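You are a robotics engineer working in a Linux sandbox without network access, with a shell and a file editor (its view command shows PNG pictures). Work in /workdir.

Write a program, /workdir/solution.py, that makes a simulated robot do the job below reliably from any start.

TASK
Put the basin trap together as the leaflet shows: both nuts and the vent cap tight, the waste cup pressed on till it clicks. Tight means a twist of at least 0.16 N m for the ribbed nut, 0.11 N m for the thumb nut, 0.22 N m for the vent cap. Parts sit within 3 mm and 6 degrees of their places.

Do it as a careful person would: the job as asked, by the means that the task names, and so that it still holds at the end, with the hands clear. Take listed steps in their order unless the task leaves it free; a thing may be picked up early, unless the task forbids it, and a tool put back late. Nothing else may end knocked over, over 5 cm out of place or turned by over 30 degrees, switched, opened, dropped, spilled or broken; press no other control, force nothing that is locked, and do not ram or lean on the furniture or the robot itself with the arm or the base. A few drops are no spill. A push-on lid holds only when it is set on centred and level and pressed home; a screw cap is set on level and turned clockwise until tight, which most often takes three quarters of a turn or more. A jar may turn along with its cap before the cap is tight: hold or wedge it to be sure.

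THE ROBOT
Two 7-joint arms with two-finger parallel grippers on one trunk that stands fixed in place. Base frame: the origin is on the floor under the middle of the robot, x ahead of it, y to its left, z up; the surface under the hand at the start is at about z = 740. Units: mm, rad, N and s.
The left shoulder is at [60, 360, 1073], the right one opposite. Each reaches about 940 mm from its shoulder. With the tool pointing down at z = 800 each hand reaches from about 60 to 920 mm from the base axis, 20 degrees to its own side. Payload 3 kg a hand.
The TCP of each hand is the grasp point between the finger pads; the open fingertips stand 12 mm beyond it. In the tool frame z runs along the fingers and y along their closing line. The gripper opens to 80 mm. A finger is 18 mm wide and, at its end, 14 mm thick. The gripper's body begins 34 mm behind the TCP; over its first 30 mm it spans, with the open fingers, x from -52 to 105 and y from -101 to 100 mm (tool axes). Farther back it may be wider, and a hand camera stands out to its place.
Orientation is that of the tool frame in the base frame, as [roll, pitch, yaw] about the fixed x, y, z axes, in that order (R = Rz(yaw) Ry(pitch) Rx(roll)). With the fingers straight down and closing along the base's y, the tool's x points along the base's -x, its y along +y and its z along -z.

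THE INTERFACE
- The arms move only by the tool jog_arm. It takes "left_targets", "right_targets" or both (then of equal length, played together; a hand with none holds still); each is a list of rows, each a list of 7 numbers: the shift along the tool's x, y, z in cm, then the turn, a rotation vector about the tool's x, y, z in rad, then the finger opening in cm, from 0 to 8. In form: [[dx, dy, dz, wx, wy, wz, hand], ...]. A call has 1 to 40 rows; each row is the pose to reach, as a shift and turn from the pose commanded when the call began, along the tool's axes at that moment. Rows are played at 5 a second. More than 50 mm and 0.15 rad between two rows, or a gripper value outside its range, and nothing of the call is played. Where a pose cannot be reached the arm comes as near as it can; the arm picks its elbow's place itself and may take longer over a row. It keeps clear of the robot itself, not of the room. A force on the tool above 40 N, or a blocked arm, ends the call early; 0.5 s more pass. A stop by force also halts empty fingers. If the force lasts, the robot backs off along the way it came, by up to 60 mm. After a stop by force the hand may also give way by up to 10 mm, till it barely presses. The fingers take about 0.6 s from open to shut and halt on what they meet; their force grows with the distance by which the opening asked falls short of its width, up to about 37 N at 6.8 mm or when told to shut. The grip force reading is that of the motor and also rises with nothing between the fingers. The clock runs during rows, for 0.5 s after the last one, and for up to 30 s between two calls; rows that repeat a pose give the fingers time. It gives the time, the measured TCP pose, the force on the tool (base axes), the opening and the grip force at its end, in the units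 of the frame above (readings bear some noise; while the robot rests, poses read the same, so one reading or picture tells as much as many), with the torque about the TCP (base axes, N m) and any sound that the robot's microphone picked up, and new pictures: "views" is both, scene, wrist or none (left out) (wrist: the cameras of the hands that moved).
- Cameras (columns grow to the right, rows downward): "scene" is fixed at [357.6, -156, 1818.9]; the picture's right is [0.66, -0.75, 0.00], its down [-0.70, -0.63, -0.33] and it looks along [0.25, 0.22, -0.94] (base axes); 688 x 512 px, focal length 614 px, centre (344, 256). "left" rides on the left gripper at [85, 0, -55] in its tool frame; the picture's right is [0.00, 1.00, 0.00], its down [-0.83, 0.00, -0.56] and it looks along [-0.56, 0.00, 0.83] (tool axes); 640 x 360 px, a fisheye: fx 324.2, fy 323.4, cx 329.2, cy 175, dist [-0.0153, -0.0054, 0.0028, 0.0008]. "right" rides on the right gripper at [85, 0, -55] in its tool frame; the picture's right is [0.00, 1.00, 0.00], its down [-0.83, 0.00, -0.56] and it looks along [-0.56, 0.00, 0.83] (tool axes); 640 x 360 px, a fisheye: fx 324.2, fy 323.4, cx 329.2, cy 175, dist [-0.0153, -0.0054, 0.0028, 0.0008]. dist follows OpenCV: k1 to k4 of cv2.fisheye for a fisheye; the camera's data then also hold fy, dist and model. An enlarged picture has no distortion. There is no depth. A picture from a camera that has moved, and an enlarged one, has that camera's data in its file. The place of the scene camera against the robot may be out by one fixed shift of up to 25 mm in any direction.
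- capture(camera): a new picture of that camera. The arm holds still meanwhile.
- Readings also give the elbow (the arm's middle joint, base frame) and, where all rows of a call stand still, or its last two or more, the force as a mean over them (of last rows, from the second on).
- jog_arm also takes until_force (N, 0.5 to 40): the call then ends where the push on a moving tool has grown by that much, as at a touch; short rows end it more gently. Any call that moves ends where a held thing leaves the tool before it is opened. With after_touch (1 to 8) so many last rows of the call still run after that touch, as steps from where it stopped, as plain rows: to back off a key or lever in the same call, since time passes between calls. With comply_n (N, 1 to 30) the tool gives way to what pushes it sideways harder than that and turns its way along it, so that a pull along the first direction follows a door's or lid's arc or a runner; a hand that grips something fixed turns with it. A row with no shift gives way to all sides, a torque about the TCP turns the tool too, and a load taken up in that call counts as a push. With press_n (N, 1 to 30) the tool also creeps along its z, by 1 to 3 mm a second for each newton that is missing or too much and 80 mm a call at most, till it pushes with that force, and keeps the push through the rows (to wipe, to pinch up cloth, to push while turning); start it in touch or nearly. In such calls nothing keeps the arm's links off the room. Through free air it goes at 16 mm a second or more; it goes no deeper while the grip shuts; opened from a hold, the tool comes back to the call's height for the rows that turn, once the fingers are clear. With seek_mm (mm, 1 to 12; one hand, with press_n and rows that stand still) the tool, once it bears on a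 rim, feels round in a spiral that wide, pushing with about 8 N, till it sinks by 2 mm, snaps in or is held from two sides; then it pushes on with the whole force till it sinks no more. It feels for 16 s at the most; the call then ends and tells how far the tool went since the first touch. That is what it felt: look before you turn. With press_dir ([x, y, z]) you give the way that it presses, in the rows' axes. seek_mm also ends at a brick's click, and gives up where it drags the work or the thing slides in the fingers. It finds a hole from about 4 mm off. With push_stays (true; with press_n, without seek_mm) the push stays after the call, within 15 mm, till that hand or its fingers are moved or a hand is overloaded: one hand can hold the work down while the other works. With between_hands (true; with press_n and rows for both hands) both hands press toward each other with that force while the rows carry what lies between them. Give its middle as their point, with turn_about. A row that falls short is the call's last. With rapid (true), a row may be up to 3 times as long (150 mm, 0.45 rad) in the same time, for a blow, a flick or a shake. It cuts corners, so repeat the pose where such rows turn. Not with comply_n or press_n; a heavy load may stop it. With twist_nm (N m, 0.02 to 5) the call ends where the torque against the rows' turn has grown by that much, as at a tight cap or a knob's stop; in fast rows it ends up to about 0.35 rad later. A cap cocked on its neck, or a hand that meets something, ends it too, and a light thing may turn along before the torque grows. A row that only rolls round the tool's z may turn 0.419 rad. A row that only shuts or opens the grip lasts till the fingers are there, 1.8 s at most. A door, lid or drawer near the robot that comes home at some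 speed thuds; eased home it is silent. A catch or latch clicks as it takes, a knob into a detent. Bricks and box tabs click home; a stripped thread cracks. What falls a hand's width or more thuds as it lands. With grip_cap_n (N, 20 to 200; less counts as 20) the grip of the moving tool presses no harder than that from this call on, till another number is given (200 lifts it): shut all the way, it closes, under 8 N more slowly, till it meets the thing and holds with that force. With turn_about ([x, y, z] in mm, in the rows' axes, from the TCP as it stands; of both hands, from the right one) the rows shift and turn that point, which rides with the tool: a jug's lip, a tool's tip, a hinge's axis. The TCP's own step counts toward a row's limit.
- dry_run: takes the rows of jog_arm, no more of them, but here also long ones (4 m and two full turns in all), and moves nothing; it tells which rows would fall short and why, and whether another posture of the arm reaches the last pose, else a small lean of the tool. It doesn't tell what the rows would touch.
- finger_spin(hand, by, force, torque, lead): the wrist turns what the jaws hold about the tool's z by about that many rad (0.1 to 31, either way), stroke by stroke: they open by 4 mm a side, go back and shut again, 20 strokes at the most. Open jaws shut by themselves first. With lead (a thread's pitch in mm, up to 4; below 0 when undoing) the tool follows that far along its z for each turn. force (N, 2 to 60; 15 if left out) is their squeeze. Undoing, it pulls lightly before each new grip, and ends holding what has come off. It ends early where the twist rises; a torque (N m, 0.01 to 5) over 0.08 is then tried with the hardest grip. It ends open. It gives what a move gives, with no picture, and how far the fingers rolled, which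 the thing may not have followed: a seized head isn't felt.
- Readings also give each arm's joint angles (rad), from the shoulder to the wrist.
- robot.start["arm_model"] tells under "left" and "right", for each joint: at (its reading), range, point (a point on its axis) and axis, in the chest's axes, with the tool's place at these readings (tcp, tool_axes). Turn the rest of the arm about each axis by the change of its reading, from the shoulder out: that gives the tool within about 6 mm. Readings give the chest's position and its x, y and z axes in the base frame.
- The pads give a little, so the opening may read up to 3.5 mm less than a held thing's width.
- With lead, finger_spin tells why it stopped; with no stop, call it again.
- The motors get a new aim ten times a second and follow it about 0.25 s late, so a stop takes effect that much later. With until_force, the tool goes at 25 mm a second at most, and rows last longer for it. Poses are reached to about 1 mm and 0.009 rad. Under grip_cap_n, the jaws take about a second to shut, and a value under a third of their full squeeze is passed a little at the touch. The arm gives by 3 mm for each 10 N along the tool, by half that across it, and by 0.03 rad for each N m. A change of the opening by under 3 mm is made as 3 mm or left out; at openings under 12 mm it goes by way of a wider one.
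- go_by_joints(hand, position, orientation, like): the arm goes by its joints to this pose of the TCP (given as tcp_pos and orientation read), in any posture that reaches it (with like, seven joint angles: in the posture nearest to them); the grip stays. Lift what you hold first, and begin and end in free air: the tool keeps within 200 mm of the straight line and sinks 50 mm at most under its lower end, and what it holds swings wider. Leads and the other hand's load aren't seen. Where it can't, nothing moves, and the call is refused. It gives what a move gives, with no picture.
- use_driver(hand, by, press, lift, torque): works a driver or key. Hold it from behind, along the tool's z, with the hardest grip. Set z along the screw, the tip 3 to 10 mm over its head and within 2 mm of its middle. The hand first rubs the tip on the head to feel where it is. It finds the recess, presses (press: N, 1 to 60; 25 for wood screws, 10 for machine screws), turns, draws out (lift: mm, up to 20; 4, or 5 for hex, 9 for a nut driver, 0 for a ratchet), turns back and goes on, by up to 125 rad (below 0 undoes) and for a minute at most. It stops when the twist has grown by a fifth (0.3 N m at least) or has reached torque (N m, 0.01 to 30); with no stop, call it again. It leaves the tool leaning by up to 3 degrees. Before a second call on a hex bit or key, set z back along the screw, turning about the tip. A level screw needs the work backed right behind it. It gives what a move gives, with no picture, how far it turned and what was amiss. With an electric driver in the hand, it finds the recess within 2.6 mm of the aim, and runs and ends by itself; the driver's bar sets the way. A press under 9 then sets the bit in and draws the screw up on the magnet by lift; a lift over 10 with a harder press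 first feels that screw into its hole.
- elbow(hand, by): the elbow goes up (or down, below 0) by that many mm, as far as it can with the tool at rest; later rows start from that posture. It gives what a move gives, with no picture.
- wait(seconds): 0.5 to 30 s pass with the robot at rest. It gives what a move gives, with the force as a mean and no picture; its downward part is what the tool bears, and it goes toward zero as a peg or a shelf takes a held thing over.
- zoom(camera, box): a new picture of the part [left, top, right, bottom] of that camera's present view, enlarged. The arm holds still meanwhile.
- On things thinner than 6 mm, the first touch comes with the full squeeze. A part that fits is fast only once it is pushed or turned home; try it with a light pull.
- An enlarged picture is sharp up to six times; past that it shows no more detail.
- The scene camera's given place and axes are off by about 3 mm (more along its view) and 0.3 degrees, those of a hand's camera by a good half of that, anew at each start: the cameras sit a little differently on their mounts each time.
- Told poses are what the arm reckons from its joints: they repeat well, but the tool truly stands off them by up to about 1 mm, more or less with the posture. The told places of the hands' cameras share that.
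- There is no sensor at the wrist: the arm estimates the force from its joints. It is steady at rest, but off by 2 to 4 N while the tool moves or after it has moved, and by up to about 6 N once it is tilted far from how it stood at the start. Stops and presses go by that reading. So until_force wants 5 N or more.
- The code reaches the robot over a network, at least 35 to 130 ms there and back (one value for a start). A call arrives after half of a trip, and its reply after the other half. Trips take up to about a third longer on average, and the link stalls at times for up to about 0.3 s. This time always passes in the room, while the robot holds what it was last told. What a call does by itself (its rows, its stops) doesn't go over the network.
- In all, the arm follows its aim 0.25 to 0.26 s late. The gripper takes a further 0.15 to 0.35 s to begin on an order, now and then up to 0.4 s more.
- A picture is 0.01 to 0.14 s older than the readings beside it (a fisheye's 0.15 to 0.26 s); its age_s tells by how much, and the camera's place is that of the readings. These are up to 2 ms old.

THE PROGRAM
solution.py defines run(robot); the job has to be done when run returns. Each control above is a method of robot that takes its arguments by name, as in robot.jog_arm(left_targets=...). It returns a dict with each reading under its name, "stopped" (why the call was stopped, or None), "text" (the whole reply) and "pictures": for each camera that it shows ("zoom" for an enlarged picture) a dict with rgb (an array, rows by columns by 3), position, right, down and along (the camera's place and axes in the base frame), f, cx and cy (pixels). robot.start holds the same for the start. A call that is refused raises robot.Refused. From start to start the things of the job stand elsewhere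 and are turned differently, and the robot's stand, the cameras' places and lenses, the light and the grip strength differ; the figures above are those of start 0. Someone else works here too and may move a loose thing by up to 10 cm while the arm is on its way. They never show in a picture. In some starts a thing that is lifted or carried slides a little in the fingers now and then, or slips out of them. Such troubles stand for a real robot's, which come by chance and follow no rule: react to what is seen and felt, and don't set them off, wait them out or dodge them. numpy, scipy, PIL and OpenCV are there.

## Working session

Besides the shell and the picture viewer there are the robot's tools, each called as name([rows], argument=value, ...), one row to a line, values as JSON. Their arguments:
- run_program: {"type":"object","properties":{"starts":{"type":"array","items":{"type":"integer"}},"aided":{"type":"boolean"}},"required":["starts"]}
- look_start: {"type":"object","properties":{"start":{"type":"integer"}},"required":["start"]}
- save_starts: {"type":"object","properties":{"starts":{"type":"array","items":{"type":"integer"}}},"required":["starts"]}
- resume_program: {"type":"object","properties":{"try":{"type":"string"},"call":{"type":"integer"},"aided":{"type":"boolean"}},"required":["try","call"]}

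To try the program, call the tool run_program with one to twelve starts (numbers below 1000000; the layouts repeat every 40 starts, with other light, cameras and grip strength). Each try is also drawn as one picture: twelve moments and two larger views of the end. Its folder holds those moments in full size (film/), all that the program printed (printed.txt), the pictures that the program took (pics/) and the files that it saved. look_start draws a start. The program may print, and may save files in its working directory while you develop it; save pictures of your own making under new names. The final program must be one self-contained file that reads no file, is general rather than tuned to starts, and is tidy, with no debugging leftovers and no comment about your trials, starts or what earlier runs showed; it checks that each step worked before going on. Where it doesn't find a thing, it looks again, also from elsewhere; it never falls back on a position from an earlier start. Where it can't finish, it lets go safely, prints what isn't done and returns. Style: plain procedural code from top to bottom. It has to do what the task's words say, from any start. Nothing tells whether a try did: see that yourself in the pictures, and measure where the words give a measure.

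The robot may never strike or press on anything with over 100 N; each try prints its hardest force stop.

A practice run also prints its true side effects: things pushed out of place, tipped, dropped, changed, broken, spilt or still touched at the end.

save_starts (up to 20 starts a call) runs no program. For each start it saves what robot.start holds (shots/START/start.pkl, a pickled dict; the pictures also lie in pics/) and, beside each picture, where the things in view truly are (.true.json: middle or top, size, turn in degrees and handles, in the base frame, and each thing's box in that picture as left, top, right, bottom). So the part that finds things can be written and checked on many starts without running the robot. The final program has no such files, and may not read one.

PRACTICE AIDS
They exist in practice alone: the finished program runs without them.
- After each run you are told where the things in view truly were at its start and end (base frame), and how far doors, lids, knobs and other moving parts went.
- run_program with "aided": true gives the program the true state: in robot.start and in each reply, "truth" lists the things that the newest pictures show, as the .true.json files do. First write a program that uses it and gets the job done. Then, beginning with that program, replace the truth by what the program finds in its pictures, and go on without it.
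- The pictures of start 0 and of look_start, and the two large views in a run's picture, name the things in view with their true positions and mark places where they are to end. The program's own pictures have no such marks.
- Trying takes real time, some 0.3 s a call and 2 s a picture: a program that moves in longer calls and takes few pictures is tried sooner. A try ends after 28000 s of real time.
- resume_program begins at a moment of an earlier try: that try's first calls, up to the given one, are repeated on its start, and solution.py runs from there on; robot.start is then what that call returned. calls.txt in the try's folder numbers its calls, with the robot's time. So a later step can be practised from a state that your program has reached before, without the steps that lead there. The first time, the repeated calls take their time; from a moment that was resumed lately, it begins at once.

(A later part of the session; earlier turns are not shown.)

```bash
cd /workdir; ls -la src dev; wc -l src/*
```

```text
dev:
total 112
drwxr-xr-x  2 agent agent 4096 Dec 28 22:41 .
drwxr-xr-x 10 agent agent 4096 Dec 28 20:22 ..
-rw-r--r--  1 agent agent 2010 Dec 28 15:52 base0.py
-rw-r--r--  1 agent agent 6390 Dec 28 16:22 cal.py
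-rw-r--r--  1 agent agent 1333 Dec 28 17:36 dbg.py
-rw-r--r--  1 agent agent  783 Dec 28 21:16 ed.py
-rw-r--r--  1 agent agent 5466 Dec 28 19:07 exp.py
-rw-r--r--  1 agent agent 1488 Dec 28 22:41 lint.py
-rw-r--r--  1 agent agent 5801 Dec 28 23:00 log.py
-rwxr-xr-x  1 agent agent  265 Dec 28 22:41 mk.sh
-rwxr-xr-x  1 agent agent 1044 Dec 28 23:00 rs.sh
-rw-r--r--  1 agent agent  563 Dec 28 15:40 sheet.py
-rw-r--r--  1 agent agent  674 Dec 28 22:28 t_bias.py
-rw-r--r--  1 agent agent 1688 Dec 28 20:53 t_col.py
-rw-r--r--  1 agent agent 2051 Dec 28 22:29 t_fall.py
-rw-r--r--  1 agent agent 1048 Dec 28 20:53 t_fit.py
-rw-r--r--  1 agent agent 2414 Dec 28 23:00 t_grip.py
-rw-r--r--  1 agent agent 1196 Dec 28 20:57 t_hold.py
-rw-r--r--  1 agent agent 1443 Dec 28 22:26 t_hold2.py
-rw-r--r--  1 agent agent 1061 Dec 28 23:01 t_l3.py
-rw-r--r--  1 agent agent 1156 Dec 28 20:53 t_ortho.py
-rw-r--r--  1 agent agent 1032 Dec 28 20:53 t_parts.py
-rw-r--r--  1 agent agent 1070 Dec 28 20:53 t_sur.py
-rw-r--r--  1 agent agent 1436 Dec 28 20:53 util.py
-rw-r--r--  1 agent agent 3079 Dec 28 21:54 x_drop.py

src:
total 116
drwxr-xr-x  2 agent agent  4096 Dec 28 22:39 .
drwxr-xr-x 10 agent agent  4096 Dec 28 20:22 ..
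-rw-r--r--  1 agent agent  8435 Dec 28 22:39 10_shapes.py
-rw-r--r--  1 agent agent  8539 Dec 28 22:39 20_fit.py
-rw-r--r--  1 agent agent  8360 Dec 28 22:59 30_motion.py
-rw-r--r--  1 agent agent 12424 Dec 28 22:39 40_survey.py
-rw-r--r--  1 agent agent  9915 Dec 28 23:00 50_reach.py
-rw-r--r--  1 agent agent  6185 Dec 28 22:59 60_look.py
-rw-r--r--  1 agent agent  3498 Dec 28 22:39 65_search.py
-rw-r--r--  1 agent agent 12679 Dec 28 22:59 70_take.py
-rw-r--r--  1 agent agent 12621 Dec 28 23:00 80_mount.py
  186 src/10_shapes.py
  150 src/20_fit.py
  175 src/30_motion.py
  225 src/40_survey.py
  182 src/50_reach.py
  120 src/60_look.py
   73 src/65_search.py
  249 src/70_take.py
  267 src/80_mount.py
 1627 total
```

```bash
cd /workdir; cat src/10_shapes* src/20_fit*
```

```text
"""Puts the basin trap together as the leaflet shows. Units: mm, rad, N."""
from collections import namedtuple

import cv2
import numpy as np
from scipy.optimize import least_squares, linear_sum_assignment
from scipy.spatial.transform import Rotation

UP = np.array([0.0, 0.0, 1.0])
TABLE = 740.0


# ---------------------------------------------------------------- the parts

def ring_profile(inner, outer, height, inner_bevel, outer_bevel):
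    a, b = inner_bevel, outer_bevel
    return [(inner + a, 0), (outer - b, 0), (outer, b), (outer, height - b), (outer - b, height),
            (inner + a, height), (inner, height - a), (inner, a)]


# Every part is round. Its half section is a list of (radius, height over its foot).
# The two necks of the trap body count their heights from their rims.
PROFILE = {
    'pipe': [(13.35, 0), (15, 0), (15.95, 1), (15.95, 56.1), (16, 56.1), (16, 62), (15.95, 62), (15.95, 84), (15, 85), (13.35, 85)],
    'washer': ring_profile(16.5, 20.65, 8, 1.0, 0.8),
    'nut': [(22.7, 0), (25.9, 0), (25.9, 23.8), (24.7, 25), (16.75, 25), (16.75, 22.5), (21.4, 22.5), (21.4, 1.3)],
    'ring': ring_profile(18.55, 23.4, 5, 1.3, 1.3),
    'seat': [(0, 0), (10.8, 0), (12, 1.2), (12, 14.3), (15.95, 14.3), (15.95, 22), (14.95, 23), (9.65, 23), (8.45, 21.8),
             (8.45, 3), (0, 3)],
    'float': [(0, 0), (7.1, 0), (8, 0.9), (8, 15), (7.1, 15.9), (6, 15.9), (6, 31.8), (5.15, 32.7), (0, 32.7)],
    'cap': [(19.65, 0), (22.75, 0), (22.75, 39.5), (21.5, 40.8), (0, 40.8), (0, 38), (18.4, 38), (18.4, 1.25)],
    'cup': [(16.5, 0), (20.4, 0), (20.4, 35.8), (28.3, 35.8), (28.3, 39.2), (20.4, 39.2), (20.4, 43.3), (19.4, 44.3),
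            (17.35, 44.3), (17.35, 26), (4.5, 26), (4.5, 42.7), (3, 42.7), (3, 66.5), (2, 67.5), (0, 67.5), (0, 22),
            (16.5, 22)],
    'gasket': ring_profile(20.9, 28.3, 6, 1.0, 0.4),
    'strainer': [(3.6, 0), (28.3, 0), (28.3, 2), (27.3, 3), (8, 3), (8, 11), (3.6, 11)],
    'thumb': ring_profile(3.35, 12.35, 12.4, 0.35, 1.0),
    'cover': [(13, 0), (16, 0), (16, 11), (26.9, 11), (26.9, 16), (18, 18.8), (9, 20.4), (0, 21), (0, 12), (13, 12)],
    'inlet': [(16.4, -40), (20.85, -40), (20.85, -1), (19.85, 0), (17.9, 0), (16.4, -1.5)],
    'vent': [(12.5, -45), (20.85, -45), (20.85, -22), (23.35, -22), (23.35, -18), (17.95, -18), (17.95, -1.2),
             (16.75, 0), (13.7, 0), (12.5, -1.2)],
}
RADIUS = {name: max(r for r, z in section) for name, section in PROFILE.items()}
BORE = {name: min(r for r, z in section) for name, section in PROFILE.items()}
HEIGHT = {name: max(z for r, z in section) for name, section in PROFILE.items()}
RINGS = ('washer', 'ring', 'gasket')
EITHER_WAY_UP = (*RINGS, 'thumb')
TITLE = {'pipe': 'inlet pipe', 'washer': 'blue washer', 'nut': 'ribbed nut', 'ring': 'red ring', 'seat': 'valve seat',
         'float': 'valve float', 'cap': 'vent cap', 'cup': 'waste cup', 'gasket': 'black gasket', 'strainer': 'strainer',
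         'thumb': 'thumb nut', 'cover': 'drain cover', 'inlet': 'inlet neck', 'vent': 'vent neck'}

# The leaflet's steps in their order. Each gives the part's neck and what it is aimed at, then three heights of its
# foot over the neck's rim: where it is clear of everything, where the hand brings it, and where it ends.
Step = namedtuple('Step', 'neck guide clear set_on home')
STEPS = {
    'pipe': Step('inlet', 'inlet', 0, -30.5, -30.5),
    'washer': Step('inlet', 'pipe', 54.5, 52.5, 0),
    'nut': Step('inlet', 'pipe', 54.5, -4.5, -13.5),
    'ring': Step('vent', 'vent', 0, -1.2, -18),
    'seat': Step('vent', 'vent', 0, -14.3, -14.3),
    'float': Step('vent', 'seat', 8.7, -11.5, -11),
    'cap': Step('vent', 'seat', 22.5, -2.4, -12),
    'cup': Step('inlet', 'pipe', 54.5, 36.4, 35.1),
    'gasket': Step('inlet', 'cup', 102.6, 78, 74.3),
    'strainer': Step('inlet', 'cup', 102.6, 80.4, 80.4),
    'thumb': Step('inlet', 'cup', 102.6, 96.4, 91.5),
    'cover': Step('inlet', 'thumb', 104, 92, 92),
}
# The height of the fingertips over a part's foot and the opening that the jaws then read. Rings are held by their wall.
GRIP = {'pipe': (62, 31.2), 'washer': (1.6, 5), 'nut': (17, 50.7), 'ring': (1.4, 5.5), 'seat': (15.5, 31.2),
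        'float': (22, 10.6), 'cap': (22, 45.5), 'cup': (28, 55.6), 'gasket': (1.4, 7.8), 'strainer': (4, 14.8),
        'thumb': (2.2, 23.6), 'cover': (5, 52.4)}
# A part that has fallen over is gripped where it is widest, so far over its foot.
WAIST = {'pipe': 60, 'nut': 15, 'seat': 18, 'float': 14, 'cap': 22, 'cup': 37.5, 'strainer': 3, 'thumb': 9, 'cover': 13.5}
# The twist to which the threads are turned (N m), well over what counts as tight, and their pitch.
THREADS = {'nut': (0.3, 3), 'cap': (0.36, 3), 'thumb': (0.2, 1)}
# A ring is tipped by so much as it goes on, so that its far side hooks over first.
HOOK = {'washer': 0.11, 'ring': 0.11, 'gasket': 0.0}
FINGERTIP = 12.3
PALM = 34.0


def steps_before(name):
    return list(STEPS)[:list(STEPS).index(name)]


# ---------------------------------------------------------------- geometry

def unit(v):
    return v / np.maximum(np.linalg.norm(v, axis=-1, keepdims=True), 1e-9)


def turn(vector):
    return Rotation.from_rotvec(vector).as_matrix()


def angle_between(a, b):
    return float(np.arccos(np.clip(a @ b, -1, 1)))


def swing(a, b):
    """The shortest turn that takes the direction a to b."""
    normal = np.cross(a, b)
    if np.linalg.norm(normal) < 1e-6:
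        normal = np.cross(a, [0.6, 0.8, 0.0])
    return turn(unit(normal) * angle_between(a, b))


def circle(radius, height, count):
    a = (np.arange(count) + 0.5) * 2 * np.pi / count
    return np.c_[radius * np.cos(a), radius * np.sin(a), np.full(count, float(height))]


def hull_points(name, foot, axis, above=-99):
    """Points on the rims of a part that stands with its foot and axis as given."""
    local = np.vstack([circle(r, max(z, above), 20) for r, z in PROFILE[name]])
    return foot + local @ swing(UP, axis).T


def skin(name):
    """Circles on a part's surface, about a millimetre apart."""
    section = np.array(PROFILE[name], float)
    return np.array([circle(*(a + (b - a) * s), 20) for a, b in zip(section, np.roll(section, -1, 0))
                     for s in np.arange(0, 1, 1 / np.ceil(np.linalg.norm(b - a)))])


SKIN = {name: skin(name) for name in PROFILE}


def resting_tilts(name):
    """For each degree of tilt, the tilt (rad) at which a part comes to rest when it is let go so on the table."""
    rims, tilts = SKIN[name][:, 0], np.radians(np.arange(181))
    radii = np.hypot(rims[:, 0], rims[:, 1])
    middle = np.average(rims[:, 2], weights=radii)
    height = (np.outer(np.sin(tilts), radii) + np.outer(np.cos(tilts), middle - rims[:, 2])).max(1)
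    lower = np.array([max(k - 3, 0) + height[max(k - 3, 0):k + 4].argmin() for k in range(181)])
    for _ in range(7):
        lower = lower[lower]
    return tilts[lower]


RESTS = {name: resting_tilts(name) for name in STEPS}


def tilt_of(axis):
    return angle_between(axis, UP)


def upright(axis):
    return tilt_of(axis) < 0.15


def leaning(tilt, towards):
    """The axis of a part that is tilted so far in this direction."""
    return np.array([np.sin(tilt) * np.cos(towards), np.sin(tilt) * np.sin(towards), np.cos(tilt)])


def middle_of(name, foot, axis):
    return foot + axis * HEIGHT[name] / 2


def laid(name, place, axis):
    """The foot of a part with this axis that lies on the level of a place, with its middle over it."""
    foot = place - axis * HEIGHT[name] / 2
    return foot + UP * (place[2] - hull_points(name, foot, axis)[:, 2].min())


def project(picture, points):
    """The pixels at which a picture shows points of the base frame."""
    d = (points - picture['position']) @ np.array([picture['right'], picture['down'], picture['along']]).T
    x, y, z = d[..., 0], d[..., 1], d[..., 2]
    if picture.get('model') == 'fisheye':
        r = np.maximum(np.hypot(x, y), 1e-6)
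        t = np.arctan2(r, z)
        scale = t * np.polyval([*picture['dist'][::-1], 1], t * t) / r
    else:
        scale = 1 / np.maximum(z, 1e-3)
    return np.stack([picture['cx'] - 0.5 + picture['f'] * x * scale,
                     picture['cy'] - 0.5 + picture.get('fy', picture['f']) * y * scale], -1)


def paint_hull(mask, picture, points, value=1):
    pixels = np.clip(project(picture, points), -5000, 5000).round().astype(np.int32)
    cv2.fillConvexPoly(mask, cv2.convexHull(pixels), value)


# ---------------------------------------------------------------- measuring a part by its edges

# A measured pose, the share of the part's outline that lies on edges of the picture, and how much more of all its
# edges is borne out than not.
Fit = namedtuple('Fit', 'foot axis share support')


def in_sight(points, eye, stack):
    """Which points are seen from eye past a stack of parts, each given by its name and the height of its foot."""
    section = np.zeros((3200, 320), np.uint8)
    for name, height in stack:
        cv2.fillPoly(section, [np.round((np.array(PROFILE[name]) + [0, height + 160]) * 10).astype(np.int32)], 1)
    section = cv2.erode(section, np.ones((3, 3), np.uint8))
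    rays = points[:, None] + unit(eye - points)[:, None] * np.geomspace(0.3, 90, 160)[:, None]
    rows = np.clip((rays[..., 2] + 160.05) * 10, 0, 3199).astype(int)
    columns = np.clip((np.hypot(rays[..., 0], rays[..., 1]) + 0.05) * 10, 0, 319).astype(int)
    return ~section[rows, columns].any(1)


def visible_edges(name, eye, above, stack):
    """Points, tangents and weights of the edges seen from eye, in the part's frame. Outlines weigh 1, creases less."""
    section = np.array(PROFILE[name], float)
    points, tangents, weights = [], [], []
    for i, (r, z) in enumerate(section):
        r_next, z_next = section[(i + 1) % len(section)]
        sides = unit(np.array([section[i] - section[i - 1], [r_next - r, z_next - z]]))
        if r > 1 and sides[0] @ sides[1] < 0.95:
            radial = circle(1, 0, int(24 + 2.5 * r))
            rim = radial * r + UP * z
            facing = [((radial * dz - UP * dr) * (eye - rim)).sum(1) > 0 for dr, dz in sides]
            convex = sides[0, 0] * sides[1, 1] > sides[0, 1] * sides[1, 0]
            keep = facing[0] | facing[1] if convex else facing[0] & facing[1]
            points.append(rim[keep])
            tangents.append(np.cross(UP, radial)[keep])
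            weights.append(np.where(facing[0] ^ facing[1], 1.0, 0.4 if convex else 0.15)[keep])
        if r > 1 and r_next == r and z_next - z > 4 and np.hypot(*eye[:2]) > r + 1:
            heights = np.arange(z + 1, z_next - 0.5, 1.5)
            for sign in (-1, 1):
                a = np.arctan2(eye[1], eye[0]) + sign * np.arccos(r / np.hypot(*eye[:2]))
                points.append([r * np.cos(a), r * np.sin(a), 0] + np.outer(heights, UP))
                tangents.append(np.tile(UP, (len(heights), 1)))
                weights.append(np.full(len(heights), 0.15 if name in ('nut', 'cap', 'thumb', 'inlet', 'vent') else 1.0))
    points, tangents, weights = np.vstack(points), np.vstack(tangents), np.concatenate(weights)
    keep = in_sight(points, eye, [(name, 0), *stack]) & (points[:, 2] >= above)
    return points[keep], tangents[keep], weights[keep]


def edge_maps(rgb):
    """The smoothed picture; for twelve directions, how clearly each pixel lies on an edge across it (0 to 1); the grain."""
    smooth = cv2.GaussianBlur(np.sqrt(rgb.astype(np.float32)) * 16, (0, 0), 1.1)
    gx, gy = cv2.Sobel(smooth, -1, 1, 0) / 8, cv2.Sobel(smooth, -1, 0, 1) / 8
    xx, xy, yy = (cv2.GaussianBlur(m.sum(2), (0, 0), 0.8) for m in (gx * gx, gx * gy, gy * gy))
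    grain = float(np.median(np.sqrt(xx + yy)))
    across = [np.sqrt(np.abs(xx * c * c + 2 * xy * c * s + yy * s * s))
              for c, s in ((float(np.cos(a)), float(np.sin(a))) for a in np.arange(12) * np.pi / 12)]
    clear = [np.maximum(across[k] - across[(k + 6) % 12] - 0.6 * grain, 0) for k in range(12)]
    return smooth, [m / (m + 1.0 + grain) for m in clear], grain


def spread_maps(maps, width):
    """The edge maps with their edges widened by so many pixels, and how many times smaller they are made."""
    shrink = max(1, int(width / 1.5))
    size = 2 * int(width * 0.6) + 1
    wide = [cv2.dilate(m, np.ones((size, size), np.uint8))[::shrink, ::shrink] for m in maps]
    return np.array([np.pad(cv2.GaussianBlur(m, (0, 0), 0.6 * width / shrink), 1) for m in wide]), shrink


def fit_part(picture, name, foot, axis=UP, sideways=6.0, depth=4.0, tilt=0.0, above=-12, stack=()):
    """Lays a part's edges over those of an enlarged picture, searching so far round the given pose."""
    if 'edges' not in picture:
        picture['edges'] = edge_maps(picture['rgb'])
    smooth, maps, grain = picture['edges']
    hidden = np.pad(picture['hidden'][3:-3, 3:-3], 3, constant_values=1)
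    limit = np.array(hidden.shape[::-1]) - 1
    frame = swing(UP, axis)
    top = foot + axis * HEIGHT[name]
    sight = swing(UP, unit(top - picture['position']))
    px_per_mm = picture['f'] / ((top - picture['position']) @ picture['along'])
    span = np.array([sideways, sideways, depth, tilt, tilt])
    lever = max(RADIUS[name], 0.5 * (HEIGHT[name] - max(above, 0)))
    per_mm = np.array([1, 1, np.linalg.norm(top - picture['position']) / lever, 1.5 / lever, 1.5 / lever])

    def poses(x):
        return top + x[:, :3] @ sight.T, frame @ turn(np.c_[x[:, 3:], np.zeros(len(x))])

    def pixels(x, points):
        tops, frames = poses(x)
        return project(picture, tops[:, None] + (points - UP * HEIGHT[name]) @ frames.transpose(0, 2, 1))

    def edges(x):
        tops, frames = poses(x[None])
        eye = (picture['position'] - tops[0]) @ frames[0] + UP * HEIGHT[name]
        points, tangents, weights = visible_edges(name, eye, above, stack)
        at = pixels(x[None], points)[0]
        normals = unit(pixels(x[None], points + 0.1 * tangents)[0] - at)[:, ::-1] * [1, -1]
        u, v = np.clip(at.round(), 0, limit).astype(int).T
        keep = hidden[v, u] == 0
        return points[keep], normals[keep], weights[keep]

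    def scores(x, seen, spread):
        (points, normals, weights), (wide, shrink) = seen, spread
        bins = np.round(np.arctan2(normals[:, 1], normals[:, 0]) * 12 / np.pi).astype(int) % 12
        at = np.clip(pixels(x, points) / shrink + 1.5, 0, np.array(wide.shape[:0:-1]) - 1).astype(int)
        return wide[bins, at[..., 1], at[..., 0]] @ weights / max(weights.sum(), 1)

    def snap(x, seen, reach):
        points, normals, weights = seen
        at = pixels(x[None], points)[0]
        steps = np.arange(-reach - 1.5, reach + 1.6, 0.5)
        line = (at[:, None] + normals[:, None] * steps[:, None]).astype(np.float32)
        along = normals[:, None, ::-1].astype(np.float32) * np.float32([1, -1])
        colours = sum(cv2.remap(smooth, line + k * along, None, cv2.INTER_LINEAR) for k in (-4, -2, 0, 2, 4)) / 5
        slope = np.linalg.norm(colours[:, 4:] - colours[:, :-4], axis=2) / 2
        before, here, after = slope[:, :-2], slope[:, 1:-1], slope[:, 2:]
        peaks = np.where((here >= before) & (here > after), here, 0)
        pick = np.arange(len(at)), (peaks * np.exp(-(steps[3:-3] / reach) ** 2)).argmax(1)
        shift = steps[3:-3][pick[1]] + 0.25 * (after - before)[pick] / np.maximum((2 * here - before - after)[pick], 1e-6)
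        clear = np.clip(peaks[pick] / (0.5 + grain) - 0.7, 0, 1)
        return at + normals * np.where(clear > 0, shift, 0)[:, None], clear

    random = np.random.default_rng(0)
    cloud = random.uniform(-1, 1, (2500, 5)) * span * random.choice([0.3, 1, 1], (2500, 5))
    best = np.zeros(5)
    for blur in (1.6, 0.8, 0.4, 0.2, 0.1):
        if blur > 0.4 and (span / per_mm).max() < 3 * blur:
            continue
        spread = spread_maps(maps, max(blur * px_per_mm, 1.0))
        for _ in range(3):
            seen = edges(best)
            if len(seen[0]) < 15:
                return Fit(foot, axis, 0.0, -99.0)
            leaders = cloud[np.argsort(-scores(cloud, seen, spread))[:30]]
            best = leaders[0]
            noise = random.normal(0, 1, (600, 5)) * np.minimum(blur * per_mm, span / 2) * random.choice([0.3, 0.7, 1.5], (600, 1))
            cloud = np.clip(np.vstack([leaders, np.tile(leaders, (20, 1)) + noise]), -1.2 * span, 1.2 * span)
    seen = points, normals, weights = edges(best)
    if len(points) < 15:
        return Fit(foot, axis, 0.0, -99.0)
    for reach in (2.5, 2.0, 1.5):
        found, clear = snap(best, seen, reach)

        def misses(y):
            return np.r_[((pixels((y * span)[None], points)[0] - found) * normals).sum(1) * np.sqrt(weights) * clear, y]

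        best = least_squares(misses, best / np.maximum(span, 1e-9), loss='soft_l1', f_scale=0.5).x * span
    tops, frames = poses(best[None])
    axis, clear = frames[0][:, 2], snap(best, seen, 2.0)[1]
    return Fit(tops[0] - axis * HEIGHT[name], axis, np.average(clear, weights=weights ** 3), weights @ (clear - 0.6))
```

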